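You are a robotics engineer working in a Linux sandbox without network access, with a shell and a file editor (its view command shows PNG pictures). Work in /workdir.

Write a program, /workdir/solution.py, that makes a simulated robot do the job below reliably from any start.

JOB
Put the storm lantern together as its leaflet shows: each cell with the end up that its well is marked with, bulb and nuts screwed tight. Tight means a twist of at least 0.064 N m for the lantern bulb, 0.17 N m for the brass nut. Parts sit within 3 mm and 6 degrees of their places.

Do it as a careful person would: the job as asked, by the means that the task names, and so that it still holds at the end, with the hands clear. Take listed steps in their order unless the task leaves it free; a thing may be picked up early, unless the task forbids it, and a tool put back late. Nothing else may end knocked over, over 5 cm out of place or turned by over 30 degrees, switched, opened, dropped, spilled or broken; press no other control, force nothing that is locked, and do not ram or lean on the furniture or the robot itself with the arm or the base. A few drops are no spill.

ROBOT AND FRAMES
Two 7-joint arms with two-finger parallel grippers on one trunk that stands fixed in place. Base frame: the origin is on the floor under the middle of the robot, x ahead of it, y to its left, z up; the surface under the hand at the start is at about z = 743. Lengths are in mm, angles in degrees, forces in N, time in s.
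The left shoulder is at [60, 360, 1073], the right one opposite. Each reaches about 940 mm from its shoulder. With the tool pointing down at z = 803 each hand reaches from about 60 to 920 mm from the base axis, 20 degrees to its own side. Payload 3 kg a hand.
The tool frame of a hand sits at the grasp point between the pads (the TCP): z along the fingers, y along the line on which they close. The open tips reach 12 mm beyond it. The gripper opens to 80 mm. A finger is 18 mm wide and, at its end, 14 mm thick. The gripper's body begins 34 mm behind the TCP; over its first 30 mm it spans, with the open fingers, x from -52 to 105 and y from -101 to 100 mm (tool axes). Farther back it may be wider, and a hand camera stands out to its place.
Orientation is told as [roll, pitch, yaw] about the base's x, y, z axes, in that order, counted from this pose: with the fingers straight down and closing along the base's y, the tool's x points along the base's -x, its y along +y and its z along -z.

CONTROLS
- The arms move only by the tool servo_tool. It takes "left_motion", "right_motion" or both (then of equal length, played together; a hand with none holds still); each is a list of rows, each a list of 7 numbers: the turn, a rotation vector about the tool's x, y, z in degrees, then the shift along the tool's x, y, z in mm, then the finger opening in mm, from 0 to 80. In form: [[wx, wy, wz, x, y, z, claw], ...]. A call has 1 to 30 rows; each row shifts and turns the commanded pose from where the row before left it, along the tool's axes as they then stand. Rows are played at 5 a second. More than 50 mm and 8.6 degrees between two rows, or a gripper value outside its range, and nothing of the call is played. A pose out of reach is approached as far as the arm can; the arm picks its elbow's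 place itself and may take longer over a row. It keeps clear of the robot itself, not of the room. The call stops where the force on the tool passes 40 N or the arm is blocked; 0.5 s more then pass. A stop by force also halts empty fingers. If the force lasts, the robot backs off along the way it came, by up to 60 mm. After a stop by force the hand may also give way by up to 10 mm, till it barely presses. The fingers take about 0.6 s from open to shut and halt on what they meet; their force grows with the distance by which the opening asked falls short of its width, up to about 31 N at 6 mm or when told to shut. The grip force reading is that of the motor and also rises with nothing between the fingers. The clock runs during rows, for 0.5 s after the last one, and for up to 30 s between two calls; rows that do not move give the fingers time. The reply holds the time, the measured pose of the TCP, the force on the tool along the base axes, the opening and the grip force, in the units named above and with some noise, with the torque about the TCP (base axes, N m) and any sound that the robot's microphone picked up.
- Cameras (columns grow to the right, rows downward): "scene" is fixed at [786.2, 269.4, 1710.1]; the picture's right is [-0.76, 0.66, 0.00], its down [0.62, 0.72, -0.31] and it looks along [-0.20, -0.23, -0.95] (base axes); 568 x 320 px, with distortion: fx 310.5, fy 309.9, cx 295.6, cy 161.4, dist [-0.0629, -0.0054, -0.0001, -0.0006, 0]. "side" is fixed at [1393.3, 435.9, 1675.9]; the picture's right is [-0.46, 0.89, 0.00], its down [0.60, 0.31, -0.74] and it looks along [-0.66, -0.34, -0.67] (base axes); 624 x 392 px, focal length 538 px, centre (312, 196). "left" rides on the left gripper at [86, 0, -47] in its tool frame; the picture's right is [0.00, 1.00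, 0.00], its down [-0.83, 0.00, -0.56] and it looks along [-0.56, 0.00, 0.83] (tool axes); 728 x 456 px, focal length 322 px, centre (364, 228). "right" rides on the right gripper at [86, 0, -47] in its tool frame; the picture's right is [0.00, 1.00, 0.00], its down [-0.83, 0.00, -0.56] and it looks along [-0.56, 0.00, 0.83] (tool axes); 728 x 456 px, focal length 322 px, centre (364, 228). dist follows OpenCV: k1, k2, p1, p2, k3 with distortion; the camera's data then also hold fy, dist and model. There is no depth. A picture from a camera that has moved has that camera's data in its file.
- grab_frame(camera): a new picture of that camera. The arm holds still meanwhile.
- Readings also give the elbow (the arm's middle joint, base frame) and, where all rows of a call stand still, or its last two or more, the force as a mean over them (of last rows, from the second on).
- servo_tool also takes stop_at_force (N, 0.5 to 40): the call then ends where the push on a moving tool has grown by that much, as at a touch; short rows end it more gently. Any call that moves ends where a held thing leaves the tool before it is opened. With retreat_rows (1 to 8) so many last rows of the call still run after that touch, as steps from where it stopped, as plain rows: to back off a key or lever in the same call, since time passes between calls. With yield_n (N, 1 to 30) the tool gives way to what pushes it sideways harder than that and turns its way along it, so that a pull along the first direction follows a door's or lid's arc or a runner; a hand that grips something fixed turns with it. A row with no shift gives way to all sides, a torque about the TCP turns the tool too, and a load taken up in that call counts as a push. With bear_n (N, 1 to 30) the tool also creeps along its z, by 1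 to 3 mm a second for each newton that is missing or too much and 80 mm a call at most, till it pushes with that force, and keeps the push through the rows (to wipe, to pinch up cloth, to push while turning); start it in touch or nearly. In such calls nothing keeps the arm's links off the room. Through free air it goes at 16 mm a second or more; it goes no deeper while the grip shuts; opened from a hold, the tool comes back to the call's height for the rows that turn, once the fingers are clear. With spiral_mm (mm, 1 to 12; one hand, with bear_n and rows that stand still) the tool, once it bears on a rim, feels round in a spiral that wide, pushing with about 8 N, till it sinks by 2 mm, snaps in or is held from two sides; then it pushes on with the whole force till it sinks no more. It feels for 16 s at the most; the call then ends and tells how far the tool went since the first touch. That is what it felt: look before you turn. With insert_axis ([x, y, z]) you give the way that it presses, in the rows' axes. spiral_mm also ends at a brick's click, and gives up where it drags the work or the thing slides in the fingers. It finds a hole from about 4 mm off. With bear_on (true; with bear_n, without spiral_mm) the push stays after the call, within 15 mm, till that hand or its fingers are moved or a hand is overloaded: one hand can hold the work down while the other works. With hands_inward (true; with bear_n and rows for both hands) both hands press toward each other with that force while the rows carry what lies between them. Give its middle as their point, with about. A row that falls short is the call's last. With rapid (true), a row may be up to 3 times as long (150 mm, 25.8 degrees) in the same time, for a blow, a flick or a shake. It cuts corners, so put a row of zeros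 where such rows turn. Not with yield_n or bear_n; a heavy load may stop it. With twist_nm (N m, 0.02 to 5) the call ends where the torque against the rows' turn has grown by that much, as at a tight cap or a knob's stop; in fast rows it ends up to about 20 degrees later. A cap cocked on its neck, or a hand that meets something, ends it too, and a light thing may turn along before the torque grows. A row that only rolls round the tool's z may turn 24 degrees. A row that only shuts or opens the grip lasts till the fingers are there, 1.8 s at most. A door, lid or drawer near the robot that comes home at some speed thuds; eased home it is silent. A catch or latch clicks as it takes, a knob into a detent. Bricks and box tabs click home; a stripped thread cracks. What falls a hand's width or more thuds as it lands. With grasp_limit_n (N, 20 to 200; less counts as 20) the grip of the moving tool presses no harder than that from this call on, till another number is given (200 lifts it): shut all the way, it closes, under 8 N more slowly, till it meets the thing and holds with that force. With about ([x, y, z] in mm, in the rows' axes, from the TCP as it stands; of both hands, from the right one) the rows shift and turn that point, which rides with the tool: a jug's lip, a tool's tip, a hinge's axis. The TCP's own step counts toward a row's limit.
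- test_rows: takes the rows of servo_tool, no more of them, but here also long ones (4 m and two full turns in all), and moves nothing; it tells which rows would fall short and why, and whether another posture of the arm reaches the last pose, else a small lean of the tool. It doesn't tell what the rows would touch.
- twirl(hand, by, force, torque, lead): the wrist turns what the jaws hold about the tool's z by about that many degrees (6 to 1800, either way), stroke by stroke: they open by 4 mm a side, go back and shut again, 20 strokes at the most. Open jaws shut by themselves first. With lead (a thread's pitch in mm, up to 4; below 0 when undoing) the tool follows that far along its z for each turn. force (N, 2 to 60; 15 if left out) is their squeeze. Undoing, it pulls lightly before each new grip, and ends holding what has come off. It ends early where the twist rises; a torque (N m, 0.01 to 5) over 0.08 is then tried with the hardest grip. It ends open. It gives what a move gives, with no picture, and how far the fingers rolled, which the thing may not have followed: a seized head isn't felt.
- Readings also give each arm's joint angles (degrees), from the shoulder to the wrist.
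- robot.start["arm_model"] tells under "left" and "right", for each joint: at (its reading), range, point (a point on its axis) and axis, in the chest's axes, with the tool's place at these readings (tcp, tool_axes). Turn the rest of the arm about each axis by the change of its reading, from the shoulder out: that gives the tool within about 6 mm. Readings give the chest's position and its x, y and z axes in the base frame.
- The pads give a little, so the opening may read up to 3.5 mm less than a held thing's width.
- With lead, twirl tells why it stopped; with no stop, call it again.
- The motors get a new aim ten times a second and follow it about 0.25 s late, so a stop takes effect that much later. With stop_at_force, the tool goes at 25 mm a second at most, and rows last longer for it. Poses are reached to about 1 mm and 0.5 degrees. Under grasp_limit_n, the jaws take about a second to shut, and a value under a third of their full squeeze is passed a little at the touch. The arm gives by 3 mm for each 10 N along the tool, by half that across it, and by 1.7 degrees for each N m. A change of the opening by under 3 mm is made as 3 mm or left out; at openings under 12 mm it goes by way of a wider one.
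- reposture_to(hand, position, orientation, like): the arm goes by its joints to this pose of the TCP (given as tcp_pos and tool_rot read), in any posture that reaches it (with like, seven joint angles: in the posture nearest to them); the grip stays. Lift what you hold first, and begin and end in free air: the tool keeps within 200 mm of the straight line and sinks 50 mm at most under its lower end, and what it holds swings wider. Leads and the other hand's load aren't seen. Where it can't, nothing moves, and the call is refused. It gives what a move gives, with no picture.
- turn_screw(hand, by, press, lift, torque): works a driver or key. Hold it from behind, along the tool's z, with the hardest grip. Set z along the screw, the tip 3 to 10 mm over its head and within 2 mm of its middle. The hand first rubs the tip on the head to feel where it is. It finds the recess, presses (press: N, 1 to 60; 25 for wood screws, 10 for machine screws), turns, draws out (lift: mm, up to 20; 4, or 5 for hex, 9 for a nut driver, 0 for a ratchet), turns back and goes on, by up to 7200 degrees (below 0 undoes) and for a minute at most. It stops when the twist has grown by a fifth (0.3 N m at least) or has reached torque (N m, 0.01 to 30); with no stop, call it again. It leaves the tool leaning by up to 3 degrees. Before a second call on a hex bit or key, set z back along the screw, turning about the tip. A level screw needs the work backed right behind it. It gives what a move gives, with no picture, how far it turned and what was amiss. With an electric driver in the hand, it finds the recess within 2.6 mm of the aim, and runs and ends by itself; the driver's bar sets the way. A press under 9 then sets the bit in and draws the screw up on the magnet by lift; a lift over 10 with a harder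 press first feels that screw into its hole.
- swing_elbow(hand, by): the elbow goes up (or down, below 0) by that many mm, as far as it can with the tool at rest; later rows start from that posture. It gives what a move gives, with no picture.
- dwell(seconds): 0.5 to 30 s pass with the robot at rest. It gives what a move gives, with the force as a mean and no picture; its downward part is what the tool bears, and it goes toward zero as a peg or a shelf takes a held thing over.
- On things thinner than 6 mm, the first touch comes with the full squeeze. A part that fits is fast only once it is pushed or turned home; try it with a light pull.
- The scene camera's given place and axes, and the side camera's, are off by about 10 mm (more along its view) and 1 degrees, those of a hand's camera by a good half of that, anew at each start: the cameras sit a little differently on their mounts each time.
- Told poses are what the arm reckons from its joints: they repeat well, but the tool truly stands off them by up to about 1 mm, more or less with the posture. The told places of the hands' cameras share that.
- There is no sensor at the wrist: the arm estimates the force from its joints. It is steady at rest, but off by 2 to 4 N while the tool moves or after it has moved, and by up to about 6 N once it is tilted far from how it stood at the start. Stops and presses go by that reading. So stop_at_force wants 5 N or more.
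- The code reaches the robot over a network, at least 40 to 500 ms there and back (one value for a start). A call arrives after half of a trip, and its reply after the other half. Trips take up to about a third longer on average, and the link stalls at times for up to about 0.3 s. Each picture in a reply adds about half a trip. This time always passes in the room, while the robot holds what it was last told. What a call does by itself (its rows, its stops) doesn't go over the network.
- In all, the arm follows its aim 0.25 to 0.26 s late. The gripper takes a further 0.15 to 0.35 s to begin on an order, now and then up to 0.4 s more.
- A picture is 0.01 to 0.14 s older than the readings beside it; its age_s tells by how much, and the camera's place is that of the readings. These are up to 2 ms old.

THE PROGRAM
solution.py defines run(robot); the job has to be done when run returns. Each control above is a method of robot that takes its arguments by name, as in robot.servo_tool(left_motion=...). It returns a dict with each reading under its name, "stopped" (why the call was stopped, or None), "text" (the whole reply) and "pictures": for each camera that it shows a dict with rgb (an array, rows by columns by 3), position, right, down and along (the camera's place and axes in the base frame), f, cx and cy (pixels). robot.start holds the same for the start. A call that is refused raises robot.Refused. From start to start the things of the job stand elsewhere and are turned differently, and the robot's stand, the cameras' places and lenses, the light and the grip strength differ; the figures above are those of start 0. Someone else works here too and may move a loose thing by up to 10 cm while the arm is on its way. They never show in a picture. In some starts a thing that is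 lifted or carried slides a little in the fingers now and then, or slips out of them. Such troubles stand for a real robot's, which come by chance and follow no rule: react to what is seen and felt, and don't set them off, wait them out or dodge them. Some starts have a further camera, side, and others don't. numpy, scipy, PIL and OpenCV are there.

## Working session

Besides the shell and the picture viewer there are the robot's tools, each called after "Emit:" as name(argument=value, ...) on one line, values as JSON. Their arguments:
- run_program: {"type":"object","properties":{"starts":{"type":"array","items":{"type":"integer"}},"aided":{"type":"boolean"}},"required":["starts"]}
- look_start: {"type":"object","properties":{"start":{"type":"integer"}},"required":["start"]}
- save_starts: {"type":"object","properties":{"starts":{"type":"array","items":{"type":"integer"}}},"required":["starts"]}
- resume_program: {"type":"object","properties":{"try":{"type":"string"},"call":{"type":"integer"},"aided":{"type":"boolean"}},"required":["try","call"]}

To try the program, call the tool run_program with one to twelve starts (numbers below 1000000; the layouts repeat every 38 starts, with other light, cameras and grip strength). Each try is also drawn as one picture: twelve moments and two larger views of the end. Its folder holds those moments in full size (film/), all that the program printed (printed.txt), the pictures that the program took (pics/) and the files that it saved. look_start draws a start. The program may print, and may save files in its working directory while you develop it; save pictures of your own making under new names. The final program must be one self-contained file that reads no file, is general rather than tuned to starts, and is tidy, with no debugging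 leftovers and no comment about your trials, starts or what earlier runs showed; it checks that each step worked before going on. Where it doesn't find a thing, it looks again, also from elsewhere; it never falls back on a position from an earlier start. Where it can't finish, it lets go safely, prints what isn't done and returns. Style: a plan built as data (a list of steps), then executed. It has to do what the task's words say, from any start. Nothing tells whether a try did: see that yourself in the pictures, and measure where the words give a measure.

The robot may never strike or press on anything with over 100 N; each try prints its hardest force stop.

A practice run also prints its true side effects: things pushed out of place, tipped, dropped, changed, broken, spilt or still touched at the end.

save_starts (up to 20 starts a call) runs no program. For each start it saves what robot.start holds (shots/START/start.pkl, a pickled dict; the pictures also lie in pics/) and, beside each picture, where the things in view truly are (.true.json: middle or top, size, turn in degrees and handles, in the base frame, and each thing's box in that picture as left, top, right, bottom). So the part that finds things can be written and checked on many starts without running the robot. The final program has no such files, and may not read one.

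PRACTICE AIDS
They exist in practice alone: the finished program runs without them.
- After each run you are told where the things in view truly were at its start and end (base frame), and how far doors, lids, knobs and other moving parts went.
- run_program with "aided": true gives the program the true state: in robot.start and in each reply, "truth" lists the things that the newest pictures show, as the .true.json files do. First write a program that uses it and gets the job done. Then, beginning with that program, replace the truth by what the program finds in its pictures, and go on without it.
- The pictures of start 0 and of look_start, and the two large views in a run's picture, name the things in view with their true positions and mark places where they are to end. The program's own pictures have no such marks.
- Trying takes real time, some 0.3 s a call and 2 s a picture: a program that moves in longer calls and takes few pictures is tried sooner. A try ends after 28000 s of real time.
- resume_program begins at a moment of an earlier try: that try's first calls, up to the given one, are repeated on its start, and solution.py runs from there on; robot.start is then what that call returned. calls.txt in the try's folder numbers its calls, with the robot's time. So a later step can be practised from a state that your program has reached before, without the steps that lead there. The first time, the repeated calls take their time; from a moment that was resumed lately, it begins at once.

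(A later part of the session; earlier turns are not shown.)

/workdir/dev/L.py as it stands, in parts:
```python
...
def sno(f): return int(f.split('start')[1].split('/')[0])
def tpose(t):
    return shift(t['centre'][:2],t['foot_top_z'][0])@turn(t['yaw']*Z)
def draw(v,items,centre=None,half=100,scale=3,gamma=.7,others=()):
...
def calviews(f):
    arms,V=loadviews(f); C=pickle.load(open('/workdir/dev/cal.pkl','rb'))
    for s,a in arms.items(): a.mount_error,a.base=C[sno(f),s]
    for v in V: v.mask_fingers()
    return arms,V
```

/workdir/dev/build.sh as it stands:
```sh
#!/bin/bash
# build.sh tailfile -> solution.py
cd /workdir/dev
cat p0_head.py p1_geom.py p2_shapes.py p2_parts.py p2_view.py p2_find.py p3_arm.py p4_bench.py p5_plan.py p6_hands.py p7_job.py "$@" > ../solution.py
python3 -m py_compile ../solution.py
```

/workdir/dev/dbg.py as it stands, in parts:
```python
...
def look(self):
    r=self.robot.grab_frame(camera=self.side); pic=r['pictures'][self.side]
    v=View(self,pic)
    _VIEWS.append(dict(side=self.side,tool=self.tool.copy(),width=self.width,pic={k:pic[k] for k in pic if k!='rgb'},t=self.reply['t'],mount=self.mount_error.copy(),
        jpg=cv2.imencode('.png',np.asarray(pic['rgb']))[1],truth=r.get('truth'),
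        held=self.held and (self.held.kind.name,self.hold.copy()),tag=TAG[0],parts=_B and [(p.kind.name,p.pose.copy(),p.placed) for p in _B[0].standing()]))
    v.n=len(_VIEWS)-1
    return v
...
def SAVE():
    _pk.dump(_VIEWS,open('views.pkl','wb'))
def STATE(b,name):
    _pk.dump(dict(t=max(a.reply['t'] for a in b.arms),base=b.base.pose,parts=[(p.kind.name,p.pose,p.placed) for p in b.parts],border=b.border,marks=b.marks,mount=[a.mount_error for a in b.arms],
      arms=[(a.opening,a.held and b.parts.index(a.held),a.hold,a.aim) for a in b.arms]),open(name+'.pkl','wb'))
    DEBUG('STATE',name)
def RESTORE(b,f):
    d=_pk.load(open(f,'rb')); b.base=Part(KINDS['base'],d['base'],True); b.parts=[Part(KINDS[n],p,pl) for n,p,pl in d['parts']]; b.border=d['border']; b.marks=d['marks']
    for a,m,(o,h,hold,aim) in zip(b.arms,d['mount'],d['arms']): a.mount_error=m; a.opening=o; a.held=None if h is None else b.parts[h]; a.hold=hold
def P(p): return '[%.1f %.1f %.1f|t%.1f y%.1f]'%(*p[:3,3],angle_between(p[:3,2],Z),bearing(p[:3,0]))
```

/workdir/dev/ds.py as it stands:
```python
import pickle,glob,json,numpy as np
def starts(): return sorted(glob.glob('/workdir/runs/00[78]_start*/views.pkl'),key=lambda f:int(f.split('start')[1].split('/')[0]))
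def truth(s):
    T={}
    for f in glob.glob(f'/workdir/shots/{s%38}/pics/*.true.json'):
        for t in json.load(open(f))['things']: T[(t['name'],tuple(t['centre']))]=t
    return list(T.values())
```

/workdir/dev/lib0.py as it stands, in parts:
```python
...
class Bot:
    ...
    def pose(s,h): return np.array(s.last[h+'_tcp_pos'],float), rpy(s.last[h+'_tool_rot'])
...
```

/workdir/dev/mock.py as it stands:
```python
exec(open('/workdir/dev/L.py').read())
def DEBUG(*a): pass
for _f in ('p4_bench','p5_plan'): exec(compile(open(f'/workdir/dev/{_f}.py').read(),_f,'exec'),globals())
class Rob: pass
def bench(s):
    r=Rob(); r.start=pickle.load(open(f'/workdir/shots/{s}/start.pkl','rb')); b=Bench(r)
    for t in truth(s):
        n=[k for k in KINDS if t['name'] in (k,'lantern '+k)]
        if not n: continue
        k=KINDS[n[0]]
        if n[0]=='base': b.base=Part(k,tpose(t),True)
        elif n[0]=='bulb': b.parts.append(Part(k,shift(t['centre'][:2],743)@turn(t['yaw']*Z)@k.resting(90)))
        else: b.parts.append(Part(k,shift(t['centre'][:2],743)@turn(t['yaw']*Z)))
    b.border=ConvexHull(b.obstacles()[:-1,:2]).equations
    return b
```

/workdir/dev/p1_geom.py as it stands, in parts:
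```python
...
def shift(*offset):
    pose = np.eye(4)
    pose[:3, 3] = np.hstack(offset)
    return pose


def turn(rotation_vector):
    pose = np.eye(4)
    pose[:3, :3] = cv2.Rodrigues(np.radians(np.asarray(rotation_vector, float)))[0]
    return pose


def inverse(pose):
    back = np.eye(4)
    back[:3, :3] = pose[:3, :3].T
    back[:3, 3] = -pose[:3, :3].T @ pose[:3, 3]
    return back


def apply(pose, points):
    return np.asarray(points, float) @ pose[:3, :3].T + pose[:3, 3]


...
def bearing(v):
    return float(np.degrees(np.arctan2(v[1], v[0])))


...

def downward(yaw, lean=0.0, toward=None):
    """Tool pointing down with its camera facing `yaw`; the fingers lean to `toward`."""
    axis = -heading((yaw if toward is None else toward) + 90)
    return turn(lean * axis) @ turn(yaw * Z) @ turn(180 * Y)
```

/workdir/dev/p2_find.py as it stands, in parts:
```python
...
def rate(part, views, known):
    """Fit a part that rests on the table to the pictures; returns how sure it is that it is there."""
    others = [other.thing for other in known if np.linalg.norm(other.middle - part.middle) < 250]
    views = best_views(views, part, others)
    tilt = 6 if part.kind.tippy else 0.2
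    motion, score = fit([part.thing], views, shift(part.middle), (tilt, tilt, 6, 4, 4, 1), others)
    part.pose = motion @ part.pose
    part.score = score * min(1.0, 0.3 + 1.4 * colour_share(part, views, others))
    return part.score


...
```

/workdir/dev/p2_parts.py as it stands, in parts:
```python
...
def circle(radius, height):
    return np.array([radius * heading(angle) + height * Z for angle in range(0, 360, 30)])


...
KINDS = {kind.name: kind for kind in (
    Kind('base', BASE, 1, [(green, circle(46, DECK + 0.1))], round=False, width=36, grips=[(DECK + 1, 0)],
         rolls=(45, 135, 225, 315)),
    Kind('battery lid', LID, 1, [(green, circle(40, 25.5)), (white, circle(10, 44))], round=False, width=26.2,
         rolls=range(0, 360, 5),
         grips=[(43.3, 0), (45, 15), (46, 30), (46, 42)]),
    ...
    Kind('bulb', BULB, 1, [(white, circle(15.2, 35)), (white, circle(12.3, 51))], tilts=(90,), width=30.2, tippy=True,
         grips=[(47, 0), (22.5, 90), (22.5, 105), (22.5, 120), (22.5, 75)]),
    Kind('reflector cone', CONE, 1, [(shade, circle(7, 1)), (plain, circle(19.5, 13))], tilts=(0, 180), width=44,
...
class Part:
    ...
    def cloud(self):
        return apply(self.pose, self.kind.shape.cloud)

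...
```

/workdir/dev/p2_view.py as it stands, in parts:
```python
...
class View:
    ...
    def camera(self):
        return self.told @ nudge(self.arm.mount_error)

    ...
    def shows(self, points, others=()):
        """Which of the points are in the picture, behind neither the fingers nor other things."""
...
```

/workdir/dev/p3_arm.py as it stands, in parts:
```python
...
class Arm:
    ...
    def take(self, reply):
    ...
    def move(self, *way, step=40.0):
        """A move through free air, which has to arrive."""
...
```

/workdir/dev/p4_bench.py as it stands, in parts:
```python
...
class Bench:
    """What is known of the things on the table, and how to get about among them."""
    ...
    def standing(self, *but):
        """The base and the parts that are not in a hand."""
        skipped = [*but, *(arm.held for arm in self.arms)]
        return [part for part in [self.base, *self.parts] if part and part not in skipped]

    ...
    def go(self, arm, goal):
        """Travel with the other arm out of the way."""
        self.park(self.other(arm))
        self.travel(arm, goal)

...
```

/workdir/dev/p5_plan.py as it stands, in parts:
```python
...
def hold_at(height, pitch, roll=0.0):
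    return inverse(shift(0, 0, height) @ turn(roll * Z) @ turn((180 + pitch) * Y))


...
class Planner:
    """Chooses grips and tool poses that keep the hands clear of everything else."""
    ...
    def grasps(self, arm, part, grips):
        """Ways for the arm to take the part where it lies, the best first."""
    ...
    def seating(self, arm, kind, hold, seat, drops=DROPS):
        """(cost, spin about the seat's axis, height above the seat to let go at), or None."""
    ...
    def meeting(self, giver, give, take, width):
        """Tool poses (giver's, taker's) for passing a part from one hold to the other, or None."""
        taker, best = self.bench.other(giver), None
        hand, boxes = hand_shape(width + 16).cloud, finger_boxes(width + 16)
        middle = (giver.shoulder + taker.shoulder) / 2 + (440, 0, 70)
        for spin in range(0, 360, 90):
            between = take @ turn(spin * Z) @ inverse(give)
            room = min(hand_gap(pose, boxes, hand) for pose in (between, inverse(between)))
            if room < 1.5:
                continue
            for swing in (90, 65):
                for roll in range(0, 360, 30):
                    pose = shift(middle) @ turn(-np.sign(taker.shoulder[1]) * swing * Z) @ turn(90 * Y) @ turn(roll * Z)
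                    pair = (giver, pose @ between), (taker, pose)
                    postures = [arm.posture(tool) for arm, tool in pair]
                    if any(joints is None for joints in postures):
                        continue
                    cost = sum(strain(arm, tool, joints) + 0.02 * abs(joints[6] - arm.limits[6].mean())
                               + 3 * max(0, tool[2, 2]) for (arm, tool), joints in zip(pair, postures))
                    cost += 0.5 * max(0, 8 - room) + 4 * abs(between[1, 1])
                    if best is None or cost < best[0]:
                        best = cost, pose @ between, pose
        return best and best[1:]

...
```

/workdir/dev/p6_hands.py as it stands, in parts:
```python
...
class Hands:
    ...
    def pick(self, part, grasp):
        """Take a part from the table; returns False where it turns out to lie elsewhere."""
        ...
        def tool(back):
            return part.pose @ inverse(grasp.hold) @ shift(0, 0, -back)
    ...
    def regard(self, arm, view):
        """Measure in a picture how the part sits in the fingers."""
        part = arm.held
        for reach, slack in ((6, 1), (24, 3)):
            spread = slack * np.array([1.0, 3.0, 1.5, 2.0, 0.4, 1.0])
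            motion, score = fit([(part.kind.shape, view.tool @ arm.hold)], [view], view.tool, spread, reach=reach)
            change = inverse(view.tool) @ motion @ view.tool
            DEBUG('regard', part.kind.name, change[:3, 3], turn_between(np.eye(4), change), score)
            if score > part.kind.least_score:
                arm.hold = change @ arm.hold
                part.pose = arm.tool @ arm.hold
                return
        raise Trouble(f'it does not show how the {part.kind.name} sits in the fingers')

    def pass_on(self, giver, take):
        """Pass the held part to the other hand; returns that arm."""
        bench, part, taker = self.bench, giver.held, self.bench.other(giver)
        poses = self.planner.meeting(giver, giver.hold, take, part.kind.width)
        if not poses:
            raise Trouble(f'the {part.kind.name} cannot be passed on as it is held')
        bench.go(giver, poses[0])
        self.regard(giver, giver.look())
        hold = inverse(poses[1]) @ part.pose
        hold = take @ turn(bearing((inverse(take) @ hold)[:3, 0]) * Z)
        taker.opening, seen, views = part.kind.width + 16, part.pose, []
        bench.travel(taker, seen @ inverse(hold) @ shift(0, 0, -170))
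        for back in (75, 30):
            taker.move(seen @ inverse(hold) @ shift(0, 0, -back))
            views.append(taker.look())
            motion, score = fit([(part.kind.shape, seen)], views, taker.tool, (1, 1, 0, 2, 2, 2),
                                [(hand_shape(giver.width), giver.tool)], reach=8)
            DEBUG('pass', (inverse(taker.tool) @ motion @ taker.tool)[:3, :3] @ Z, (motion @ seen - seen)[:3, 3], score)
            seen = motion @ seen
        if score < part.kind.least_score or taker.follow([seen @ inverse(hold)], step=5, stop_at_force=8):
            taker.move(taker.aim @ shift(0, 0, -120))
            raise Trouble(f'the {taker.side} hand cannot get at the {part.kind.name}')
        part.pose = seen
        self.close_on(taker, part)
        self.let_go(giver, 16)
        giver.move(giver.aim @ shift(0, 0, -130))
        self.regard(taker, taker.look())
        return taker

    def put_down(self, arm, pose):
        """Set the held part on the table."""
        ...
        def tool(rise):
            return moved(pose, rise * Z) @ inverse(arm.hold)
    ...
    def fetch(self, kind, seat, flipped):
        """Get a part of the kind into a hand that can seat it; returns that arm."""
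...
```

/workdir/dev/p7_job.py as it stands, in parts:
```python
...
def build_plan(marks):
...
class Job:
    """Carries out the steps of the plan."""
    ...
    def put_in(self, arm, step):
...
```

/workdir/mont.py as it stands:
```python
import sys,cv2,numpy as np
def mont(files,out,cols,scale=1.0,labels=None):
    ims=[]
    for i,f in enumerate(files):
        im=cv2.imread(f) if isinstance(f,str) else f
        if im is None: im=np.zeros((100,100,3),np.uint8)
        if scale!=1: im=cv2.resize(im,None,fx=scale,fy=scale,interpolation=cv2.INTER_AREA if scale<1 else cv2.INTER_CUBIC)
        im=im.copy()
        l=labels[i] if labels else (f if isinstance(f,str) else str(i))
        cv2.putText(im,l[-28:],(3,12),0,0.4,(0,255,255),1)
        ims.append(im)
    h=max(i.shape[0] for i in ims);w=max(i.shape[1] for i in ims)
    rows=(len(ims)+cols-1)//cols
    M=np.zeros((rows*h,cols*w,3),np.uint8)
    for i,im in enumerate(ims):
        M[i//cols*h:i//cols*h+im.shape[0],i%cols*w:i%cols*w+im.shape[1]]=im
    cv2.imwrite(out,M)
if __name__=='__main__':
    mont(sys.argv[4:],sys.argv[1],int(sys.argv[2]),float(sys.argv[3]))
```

View /tmp/a.png

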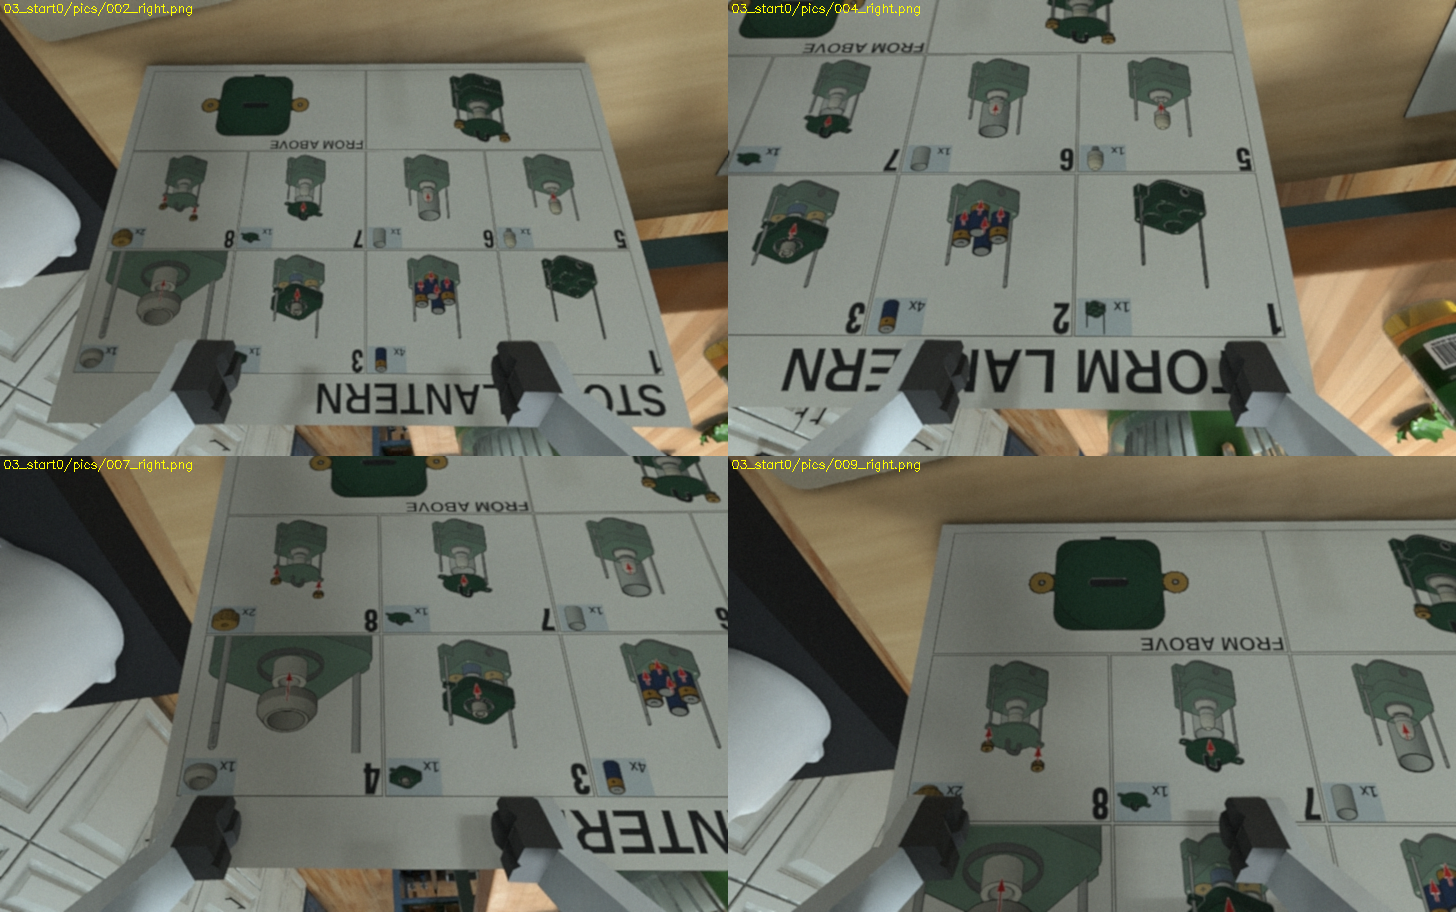

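```bash
cd /workdir/dev; cat > t2.py <<'E'
def run(robot):
    b=Bench(robot); _B.append(b)
    try:
        RESTORE(b,'/workdir/runs/010_start0/s6.pkl'); job=Job(b); h=job.hands
        nut=[p for p in b.parts if p.kind.name=='brass nut'][0]
        a=b.arms[0]
        g=h.planner.grasps(a,nut,[(18,0)])[0]
        bulb=[p for p in b.parts if p.kind.name=='bulb'][0]
        # free air
        b.go(a,shift(450,200,1000)@downward(0))
        for kw in (dict(by=60),dict(by=200),dict(by=-200),dict(by=400,lead=1.0,torque=0.1)):
            try:
                t=a.reply['t']; r=robot.twirl(hand='left',**kw); a.take(r); a.aim=a.tool; print(kw,r['t']-t,P(a.tool),a.joints[6],r['stopped'],[k for k in r if not k.startswith(('left','right'))]); print(r['text'][:330])
            except Exception as e: print('ERR',e)
        a.opening=a.width
        h.pick(nut,g)
        h.put_down(a,shift(500,150,743))
        a.move(nut.pose@inverse(hold_at(18,0,bearing(a.tool[:3,0]))))
        print(P(a.tool),a.joints[6])
        for kw in (dict(by=60),dict(by=200),dict(by=-100),dict(by=1800,torque=0.1)):
            try:
                t=a.reply['t']; r=robot.twirl(hand='left',**kw); a.take(r); a.aim=a.tool; print(kw,r['t']-t,P(a.tool),a.joints[6],r['stopped']); print(r['text'][:330])
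            except Exception as e: print('ERR',e)
    except Exception: print(_tb.format_exc()[-700:])
    finally: SAVE()
E
./build.sh dbg.py t2.py
```

```text
(no output)
```

Emit:
resume_program(try="010_start0", call=255)

```text
start 0: the program ran to its end; ended at 572 s after 37 calls; force stops 0; side effects: none; picture: runs/011_start0/film.png
truly, at the start (base frame, mm): lantern base middle [562.0, -34.0, 829.0], turned -73.0 degrees; lantern cell middle [792.0, 155.0, 774.0], turned 101.0 degrees; lantern cell middle [731.0, 157.0, 774.0], turned 51.0 degrees; lantern cell middle [765.0, 93.0, 774.0], turned -156.0 degrees; lantern cell middle [745.0, -35.0, 774.0], turned 150.0 degrees; battery lid middle [733.0, -149.0, 765.0], turned -17.0 degrees; reflector cone middle [631.0, 104.0, 751.0], turned -74.0 degrees; lantern globe middle [339.0, 145.0, 781.0], turned 129.0 degrees; lantern hood middle [355.0, -87.0, 770.0], turned 63.0 degrees; lantern bulb middle [442.0, 67.0, 758.0], turned 10.0 degrees; brass nut middle [423.0, 129.0, 751.0], turned 75.0 degrees; brass nut middle [352.0, 65.0, 751.0], turned -94.0 degrees; storm lantern leaflet middle [525.0, -369.0, 873.0], turned 170.0 degrees; spinner crank middle [700.0, -564.0, 1028.0], turned to 0.0 degrees (shut 0.0, open 360.0)
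truly, at the end (base frame, mm): lantern base middle [562.0, -33.0, 829.0], turned -73.0 degrees; lantern cell middle [547.0, -62.0, 780.0], turned 151.0 degrees; lantern cell middle [534.0, -19.0, 780.0], turned 6.0 degrees; lantern cell middle [578.0, -4.0, 780.0], turned -135.0 degrees; lantern cell middle [591.0, -49.0, 780.0], turned -156.0 degrees; battery lid middle [562.0, -33.0, 813.0], turned 107.0 degrees; reflector cone middle [562.0, -34.0, 825.0], turned 68.0 degrees; lantern globe middle [339.0, 145.0, 781.0], turned 129.0 degrees; lantern hood middle [355.0, -87.0, 770.0], turned 63.0 degrees; lantern bulb middle [442.0, 67.0, 758.0], turned 10.0 degrees; brass nut middle [499.0, 155.0, 751.0], turned -35.0 degrees; brass nut middle [352.0, 65.0, 751.0], turned -94.0 degrees; storm lantern leaflet middle [525.0, -369.0, 873.0], turned 170.0 degrees; large tier middle [907.0, 97.0, 756.0], turned 180.0 degrees; spinner crank middle [700.0, -564.0, 1028.0], turned to 0.0 degrees (shut 0.0, open 360.0)
truly, parts that move: spinner crank turns from 0 (shut) to 360 (open) degrees: 0 at the start, 0 to 0 on the way, 0 at the end
0455 [449.8 200.2 1000.0|t179.6 y179.9] 40.1 the jaws are shut, and hold nothing ['stopped', 'text', 't', 'chest position', 'chest axes', 'fingers rolled', 'strokes', 'pictures']
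t: 439.1
left_tcp_pos: [449.8, 200.2, 1000.0]
left_tool_rot: [0.0, -0.4, -0.1]
left_contact_force: [1.5, 0.6, 1.6]
left_mean force: [1.55, 0.53, 1.48]
left_wrist_torque: [-0.03, 0.16, -0.08]
left_grip_width: 0.0
left_finger_force: 0.2
left_joint angles: [-108.8, 24.4, 131.3, 147.0, -23.4, 51.6, 40.1]
left_elbow: [93.0, 456.0, 13
442 #1 pick look brass nut [422.9 128.7 742.9|t0.7 y0.0] 0.9
444 #2 pick look brass nut [422.5 128.9 743.4|t1.7 y1.9] 0.76
449 #2 closed brass nut 23.8 31.2 [1.7 0.7 1.3]
451 #3 regard brass nut [ 0.52 -0.32  0.11] [ 0.65 -3.41  0.04] 0.6
462 #4 regard brass nut [ 0.49 -0.06 -0.19] [ 0.39 -0.91  0.05] 0.56
[500.6 150.0 760.8|t179.8 y30.5] -76.1
{'by': 60} 6.800000000000011 [500.5 150.1 760.8|t180.0 y-29.8] -137.9 None
t: 483.6
left_tcp_pos: [500.5, 150.1, 760.8]
left_tool_rot: [0.0, 0.0, 150.2]
left_contact_force: [1.6, 0.8, 0.3]
left_mean force: [1.48, 0.49, 0.15]
left_wrist_torque: [-0.11, 0.11, -0.06]
left_grip_width: 37.8
left_finger_force: 0.1
left_joint angles: [-35.3, 48.0, 53.3, 131.1, -70.4, 39.3, -137.9]
left_elbow: [317.0, 461.0, 1
{'by': 200} 17.099999999999966 [500.1 150.4 761.0|t179.8 y-49.9] -160.2 None
t: 500.7
left_tcp_pos: [500.1, 150.4, 761.0]
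left_tool_rot: [-0.2, -0.1, 130.1]
left_contact_force: [2.2, 0.3, 1.5]
left_mean force: [1.72, 0.45, 1.43]
left_wrist_torque: [0.01, 0.28, -0.07]
left_grip_width: 37.8
left_finger_force: 0.0
left_joint angles: [-30.3, 43.3, 48.3, 131.7, -65.2, 34.6, -160.2]
left_elbow: [313.1, 435.9, 
{'by': -100} 7.900000000000034 [500.1 150.1 760.7|t179.8 y50.1] -72.7 None
t: 508.6
left_tcp_pos: [500.1, 150.1, 760.7]
left_tool_rot: [0.2, -0.1, -129.9]
left_contact_force: [2.5, 0.2, 0.7]
left_mean force: [2.03, 0.37, 0.98]
left_wrist_torque: [-0.1, 0.23, -0.1]
left_grip_width: 37.8
left_finger_force: 0.1
left_joint angles: [-10.5, 32.7, 29.5, 134.5, -44.4, 22.1, -72.7]
left_elbow: [295.0, 361.9, 13
{'by': 1800, 'torque': 0.1} 63.19999999999993 [498.9 153.6 761.0|t179.6 y-80.1] -192.2 None
t: 571.8
left_tcp_pos: [498.9, 153.6, 761.0]
left_tool_rot: [-0.1, 0.4, 99.9]
left_contact_force: [0.5, 1.1, 2.2]
left_mean force: [0.32, 1.12, 2.29]
left_wrist_torque: [-0.18, 0.01, -0.16]
left_grip_width: 37.8
left_finger_force: 0.1
left_joint angles: [-28.0, 40.9, 45.4, 132.7, -62.4, 31.3, -192.2]
left_elbow: [309.1, 426.1, 1
```

```bash
cd /workdir/dev; cat > t2.py <<'E'
def run(robot):
    b=Bench(robot); _B.append(b)
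    try:
        RESTORE(b,'/workdir/runs/010_start0/s6.pkl'); job=Job(b); h=job.hands
        step=build_plan(b.marks)[6]
        a=h.fetch(step.kind,b.base.pose@step.seat,False); p=a.held
        spin=job.put_in(a,step)
        print(P(inverse(b.base.pose)@a.tool),a.joints,a.hold[:3,3])
        a.take(robot.dwell(seconds=1)); print(a.force); a.look()
        STATE(b,'b0')
    except Exception: print(_tb.format_exc()[-700:])
    finally: SAVE()
E
./build.sh dbg.py t2.py; grep -n "rolled\|strokes" ../runs/011_start0/printed.txt | cut -c1-200 | head
```

```text
1:{'by': 60} 3.6000000000000227 [449.8 200.2 1000.0|t179.6 y179.9] 40.1 the jaws are shut, and hold nothing ['stopped', 'text', 't', 'chest position', 'chest axes', 'fingers rolled', 'strokes', 'pictu
12:{'by': 200} 2.1999999999999886 [449.8 200.2 1000.0|t179.6 y179.9] 40.1 the jaws are shut, and hold nothing ['stopped', 'text', 't', 'chest position', 'chest axes', 'fingers rolled', 'strokes', 'pic
23:{'by': -200} 2.099999999999966 [449.8 200.2 1000.0|t179.6 y179.9] 40.1 the jaws are shut, and hold nothing ['stopped', 'text', 't', 'chest position', 'chest axes', 'fingers rolled', 'strokes', 'pic
34:{'by': 400, 'lead': 1.0, 'torque': 0.1} 2.2000000000000455 [449.8 200.2 1000.0|t179.6 y179.9] 40.1 the jaws are shut, and hold nothing ['stopped', 'text', 't', 'chest position', 'chest axes', 'fing
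```

Emit:
resume_program(try="010_start0", call=255)

```text
start 0: the program ran to its end; ended at 444 s after 14 calls; force stops 0; side effects: ln bulb is still touched; picture: runs/012_start0/film.png
truly, at the start (base frame, mm): lantern base middle [562.0, -34.0, 829.0], turned -73.0 degrees; lantern cell middle [792.0, 155.0, 774.0], turned 101.0 degrees; lantern cell middle [731.0, 157.0, 774.0], turned 51.0 degrees; lantern cell middle [765.0, 93.0, 774.0], turned -156.0 degrees; lantern cell middle [745.0, -35.0, 774.0], turned 150.0 degrees; battery lid middle [733.0, -149.0, 765.0], turned -17.0 degrees; reflector cone middle [631.0, 104.0, 751.0], turned -74.0 degrees; lantern globe middle [339.0, 145.0, 781.0], turned 129.0 degrees; lantern hood middle [355.0, -87.0, 770.0], turned 63.0 degrees; lantern bulb middle [442.0, 67.0, 758.0], turned 10.0 degrees; brass nut middle [423.0, 129.0, 751.0], turned 75.0 degrees; brass nut middle [352.0, 65.0, 751.0], turned -94.0 degrees; storm lantern leaflet middle [525.0, -369.0, 873.0], turned 170.0 degrees; spinner crank middle [700.0, -564.0, 1028.0], turned to 0.0 degrees (shut 0.0, open 360.0)
truly, at the end (base frame, mm): lantern base middle [562.0, -33.0, 829.0], turned -73.0 degrees; battery lid middle [562.0, -33.0, 813.0], turned 107.0 degrees; reflector cone middle [562.0, -34.0, 825.0], turned 68.0 degrees; lantern globe middle [339.0, 145.0, 781.0], turned 129.0 degrees; lantern hood middle [355.0, -87.0, 770.0], turned 63.0 degrees; lantern bulb middle [442.0, 66.0, 952.0], turned -65.0 degrees; brass nut middle [423.0, 129.0, 751.0], turned 75.0 degrees; brass nut middle [352.0, 65.0, 751.0], turned -94.0 degrees; storm lantern leaflet middle [525.0, -369.0, 873.0], turned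 170.0 degrees; spinner crank middle [700.0, -564.0, 1028.0], turned to 0.0 degrees (shut 0.0, open 360.0)
truly, parts that move: spinner crank turns from 0 (shut) to 360 (open) degrees: 0 at the start, 0 to 0 on the way, 0 at the end
421 #0 route bulb left [415.5 62.4 758.1|t90.2 y-125.5] 25.24 True False
430 #1 pick look bulb [415.3 62.5 758.4|t90.3 y-140.3] 0.87
435 #2 pick look bulb [415.4 62.3 758.5|t90.4 y-143.0] 0.81
440 #2 closed bulb 29.2 30.9 [1.4 0.  2.4]
441 #3 regard bulb [ 1.08  0.28 -0.53] [ 0.   -0.03  0.13] 0.61
Traceback (most recent call last):
  File "solution.py", line 1476, in run
    a=h.fetch(step.kind,b.base.pose@step.seat,False); p=a.held
  File "solution.py", line 1350, in fetch
    return arm if route.take is None else self.pass_on(arm, route.take)
                                          ~~~~~~~~~~~~^^^^^^^^^^^^^^^^^
  File "solution.py", line 1295, in pass_on
    raise Trouble(f'the {part.kind.name} cannot be passed on as it is held')
<run_path>.Trouble: the bulb cannot be passed on as it is held
```

```bash
cd /workdir/dev; python3 - <<'E'
s=open('p1_geom.py').read()
s=s.replace('''def downward(''','''def spun_like(pose, like):
    """The pose, spun about its own z so that its y axis comes as near as it can to that of `like`."""
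    return pose @ turn((bearing(like[:3, 1] @ pose[:3, :3]) - 90) * Z)


def downward(''')
open('p1_geom.py','w').write(s)
s=open('p2_find.py').read()
s=s.replace("""    part.pose = motion @ part.pose
    part.score""","""    part.pose = spun_like(motion @ part.pose, part.pose) if part.kind.round else motion @ part.pose
    part.score""")
open('p2_find.py','w').write(s)
s=open('p5_plan.py').read()
s=s.replace("between = take @ turn(spin * Z) @ inverse(give)","between = spun_like(take, np.eye(4)) @ turn(spin * Z) @ inverse(spun_like(give, np.eye(4)))")
s=s.replace("if room < 1.5:\n                continue\n            for swing","if room < 1.0:\n                continue\n            for swing")
open('p5_plan.py','w').write(s)
s=open('p6_hands.py').read()
s=s.replace("""        hold = inverse(poses[1]) @ part.pose
        hold = take @ turn(bearing((inverse(take) @ hold)[:3, 0]) * Z)
""","""        hold = spun_like(take, inverse(poses[1]) @ part.pose)
""")
s=s.replace("seen = motion @ seen\n","seen = spun_like(motion @ seen, seen)\n")
s=s.replace("arm.hold = change @ arm.hold","arm.hold = spun_like(change @ arm.hold, arm.hold) if part.kind.round else change @ arm.hold")
open('p6_hands.py','w').write(s)
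s=open('p2_parts.py').read()
s=s.replace("(22.5, 90), (22.5, 105), (22.5, 120), (22.5, 75)","(21, 90), (21, 105), (21, 120), (21, 75)")
open('p2_parts.py','w').write(s)
E
cat > /tmp/t9.py <<'E'
exec(open('/workdir/dev/mock.py').read())
for s in map(int,sys.argv[1:]):
    b=bench(s); pl=Planner(b)
    for p in b.parts:
        if p.kind.name in('cell','battery lid','reflector cone'): p.pose=b.base.pose@shift(0,0,48 if 'lid' in p.kind.name else 8); p.placed=True
    p=[p for p in b.parts if p.kind.name=='bulb'][0]; seat=b.base.pose@shift(0,0,80)
    print(s,'bulb',p.middle,'axis',bearing(p.pose[:3,2]),'base',b.base.pose[:2,3])
    for a in b.arms:
        print(' ',a.side,'seat',pl.seating(a,p.kind,hold_at(47,0),seat))
        for g in pl.grasps(a,p,p.kind.grips)[:7]:
            t=inverse(g.hold); print('    %.0f'%g.cost,'x.axis %.2f z.axis %.2f'%(t[2,0],t[2,2]),bool(pl.meeting(a,g.hold,hold_at(47,0),30.2)))
E
python3 /tmp/t9.py 2 10 11
```

```text
2 bulb [490.    73.   758.06] axis -170.0 base [499. -63.]
  left seat (np.float64(2.438333356464616), 30, 0)
  right seat (np.float64(2.1204360280961083), 30, 0)
10 bulb [600.    79.   758.06] axis -10.0 base [535. -58.]
  left seat (np.float64(2.53072819031361), 40, 0)
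  right seat (np.float64(2.25182824683589), 30, 0)
11 bulb [438.    28.   758.06] axis -80.0 base [ 568. -211.]
  left seat (np.float64(4.153042786392886), 30, 0)
  right seat (np.float64(2.117394738824105), 30, 0)
```

```bash
cd /workdir/dev; cat > /tmp/t9.py <<'E'
exec(open('/workdir/dev/mock.py').read())
import matplotlib
E
cat > /tmp/t9.py <<'E'
exec(open('/workdir/dev/mock.py').read())
ims=[]
for s in map(int,sys.argv[1:]):
    b=bench(s); im=np.full((400,480,3),255,np.uint8)
    def uv(p): return (int(240-(p[1]+50)*0.55),int(400-(p[0]-220)*0.55))
    for a in b.arms: cv2.circle(im,uv(a.shoulder),int(798*.55),(200,200,200),1)
    for p in b.standing():
        for q in p.cloud[::2]: cv2.circle(im,uv(q),1,{'base':(0,120,0),'cell':(200,0,0),'bulb':(0,0,255),'globe':(200,200,0),'brass nut':(0,180,220)}.get(p.kind.name,(90,160,90)) if q[2]<860 else (0,0,0),-1)
    for t in truth(s):
        if 'size' in t and not any(t['name'] in (k,'lantern '+k) for k in KINDS):
            c=np.array(t['centre']); h=np.array(t['size'])/2
            pts=apply(shift(c)@turn(t['yaw']*Z),[(h[0],h[1],0),(-h[0],h[1],0),(-h[0],-h[1],0),(h[0],-h[1],0)])
            cv2.polylines(im,[np.array([uv(q) for q in pts])],True,(255,0,255)); cv2.putText(im,'%d'%(t['foot_top_z'][1]-743),uv(c),0,.4,(255,0,255))
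    ims.append(im)
mont(ims,'/tmp/a.png',3,labels=sys.argv[1:])
E
python3 /tmp/t9.py 2 10 11 13 14 24 28 9 34
```

```text
(no output)
```

View /tmp/a.png

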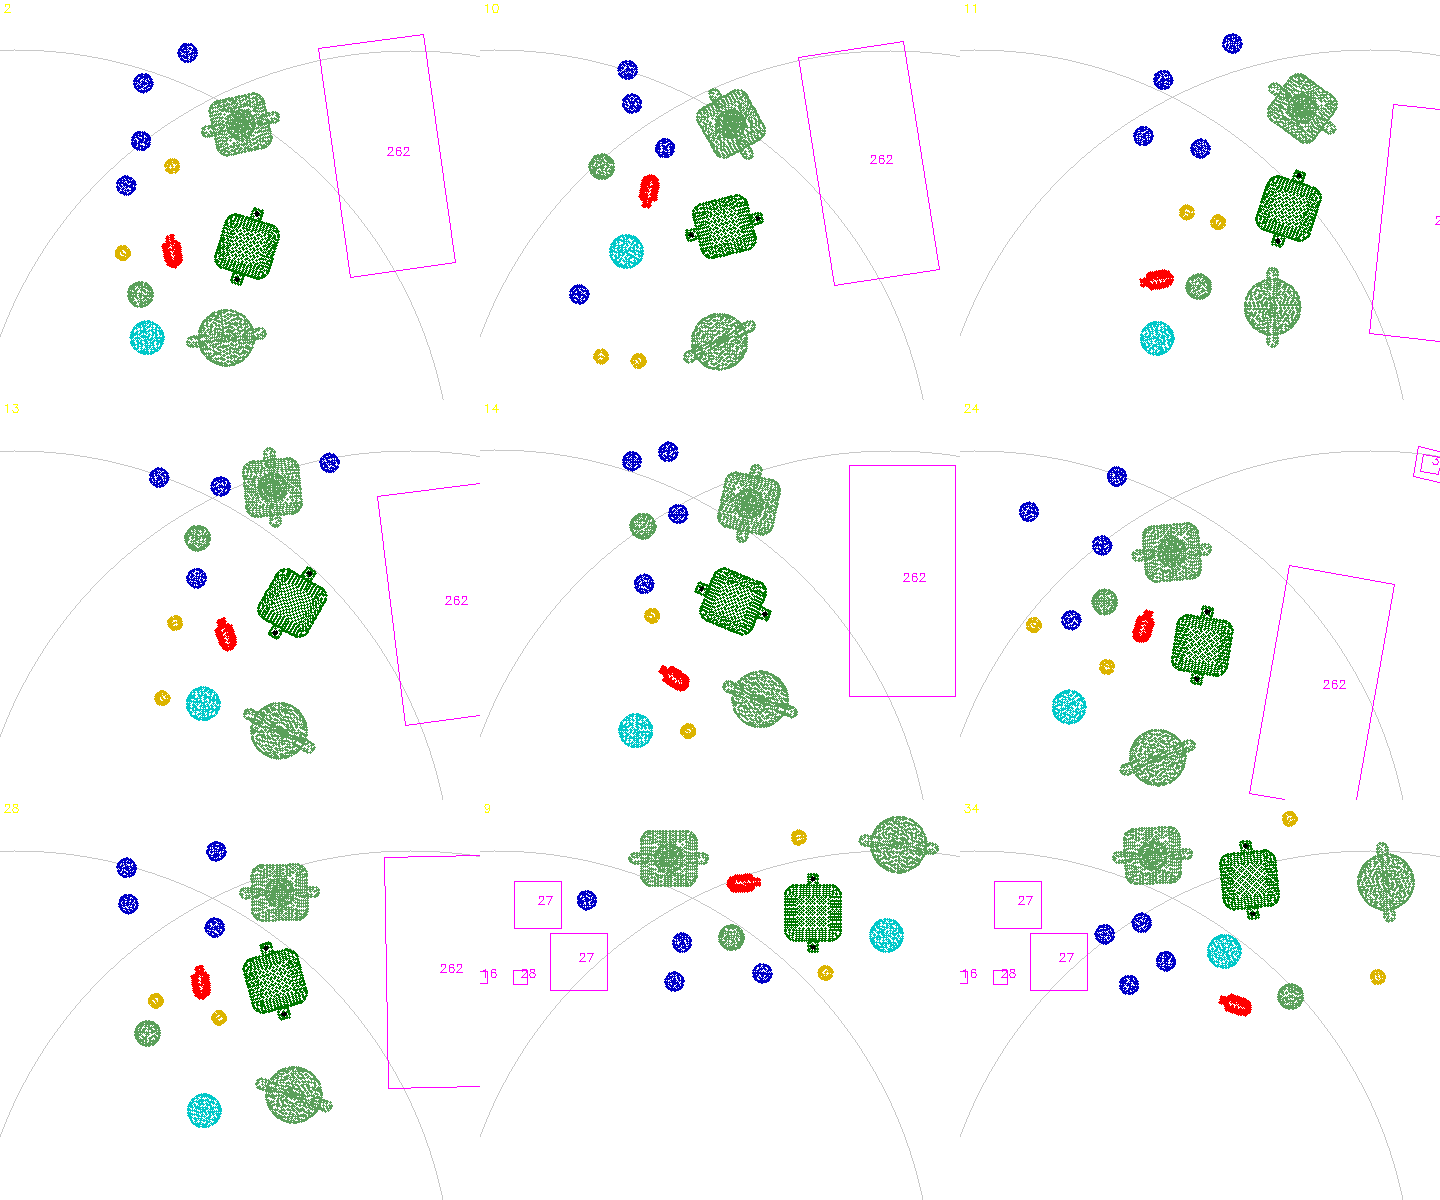

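```bash
cd /workdir/dev; cat > /tmp/t10.py <<'E'
exec(open('/workdir/dev/L.py').read())
f='/workdir/runs/007_start0/views.pkl'
arms,V=calviews(f); ims=[]
t=[t for t in truth(0) if 'hood' in t['name']][0]; po=tpose(t)
for v in V:
    c=apply(po,(0,0,35)); d=np.linalg.norm(v.camera[:3,3]-c)
    if v.shows(np.array([c])).all() and d<300: ims.append((d,draw(v,[],c,half=18000/d,scale=d/120)))
ims.sort(key=lambda x:x[0]); print(len(ims))
mont([i for d,i in ims[:8]],'/tmp/a.png',4)
E
python3 /tmp/t10.py
```

```text
0Traceback (most recent call last):
  File "/tmp/t10.py", line 9, in <module>
    mont([i for d,i in ims[:8]],'/tmp/a.png',4)
    ~~~~^^^^^^^^^^^^^^^^^^^^^^^^^^^^^^^^^^^^^^^
  File "/workdir/mont.py", line 12, in mont
    h=max(i.shape[0] for i in ims);w=max(i.shape[1] for i in ims)
ValueError: max() iterable argument is empty
```

View /tmp/a.png

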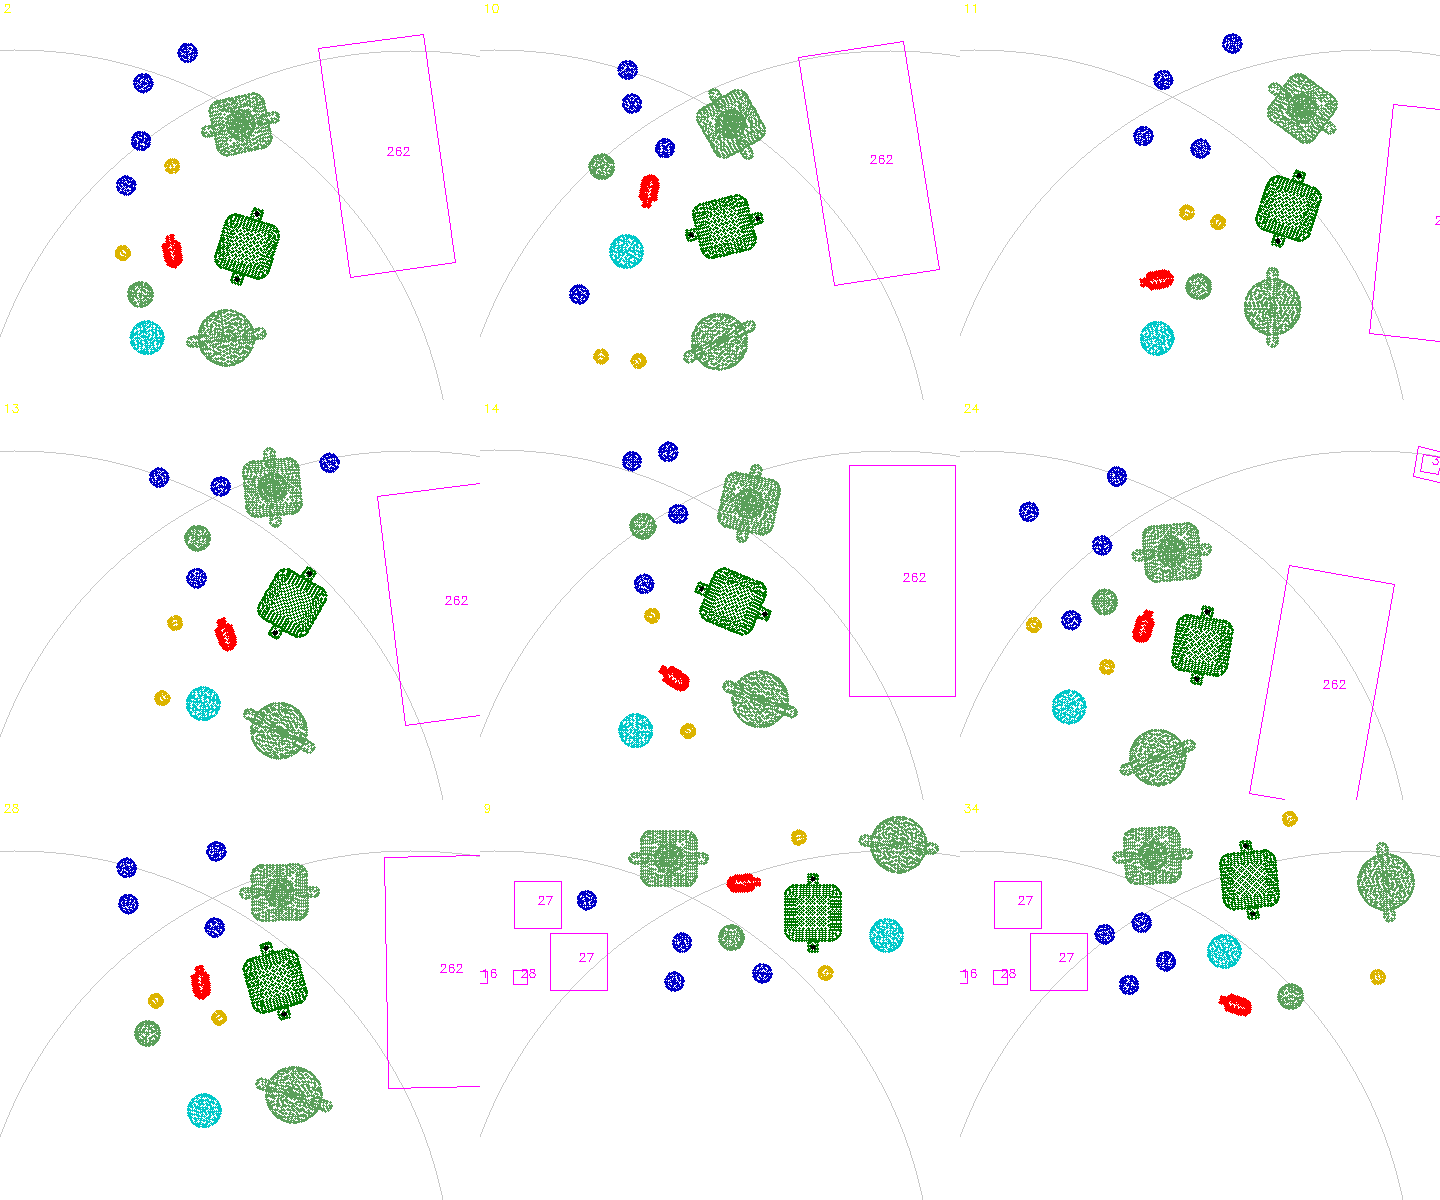

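```bash
cd /workdir/dev; cat > /tmp/t10.py <<'E'
exec(open('/workdir/dev/L.py').read())
ims=[]
for f in starts():
  arms,V=calviews(f)
  t=[t for t in truth(sno(f)) if 'hood' in t['name']][0]; po=tpose(t)
  for v in V:
    c=apply(po,(0,0,35)); r=v.camera[:3,3]-c; d=np.linalg.norm(r)
    if v.shows(np.array([c])).all() and d<400: ims.append((-abs(r@po[:3,1])/d/d,draw(v,[],c,half=16000/d,scale=d/120)))
ims.sort(key=lambda x:x[0]); print(len(ims))
mont([i for d,i in ims[:4]],'/tmp/a.png',4)
E
python3 /tmp/t10.py
```

```text
96
```

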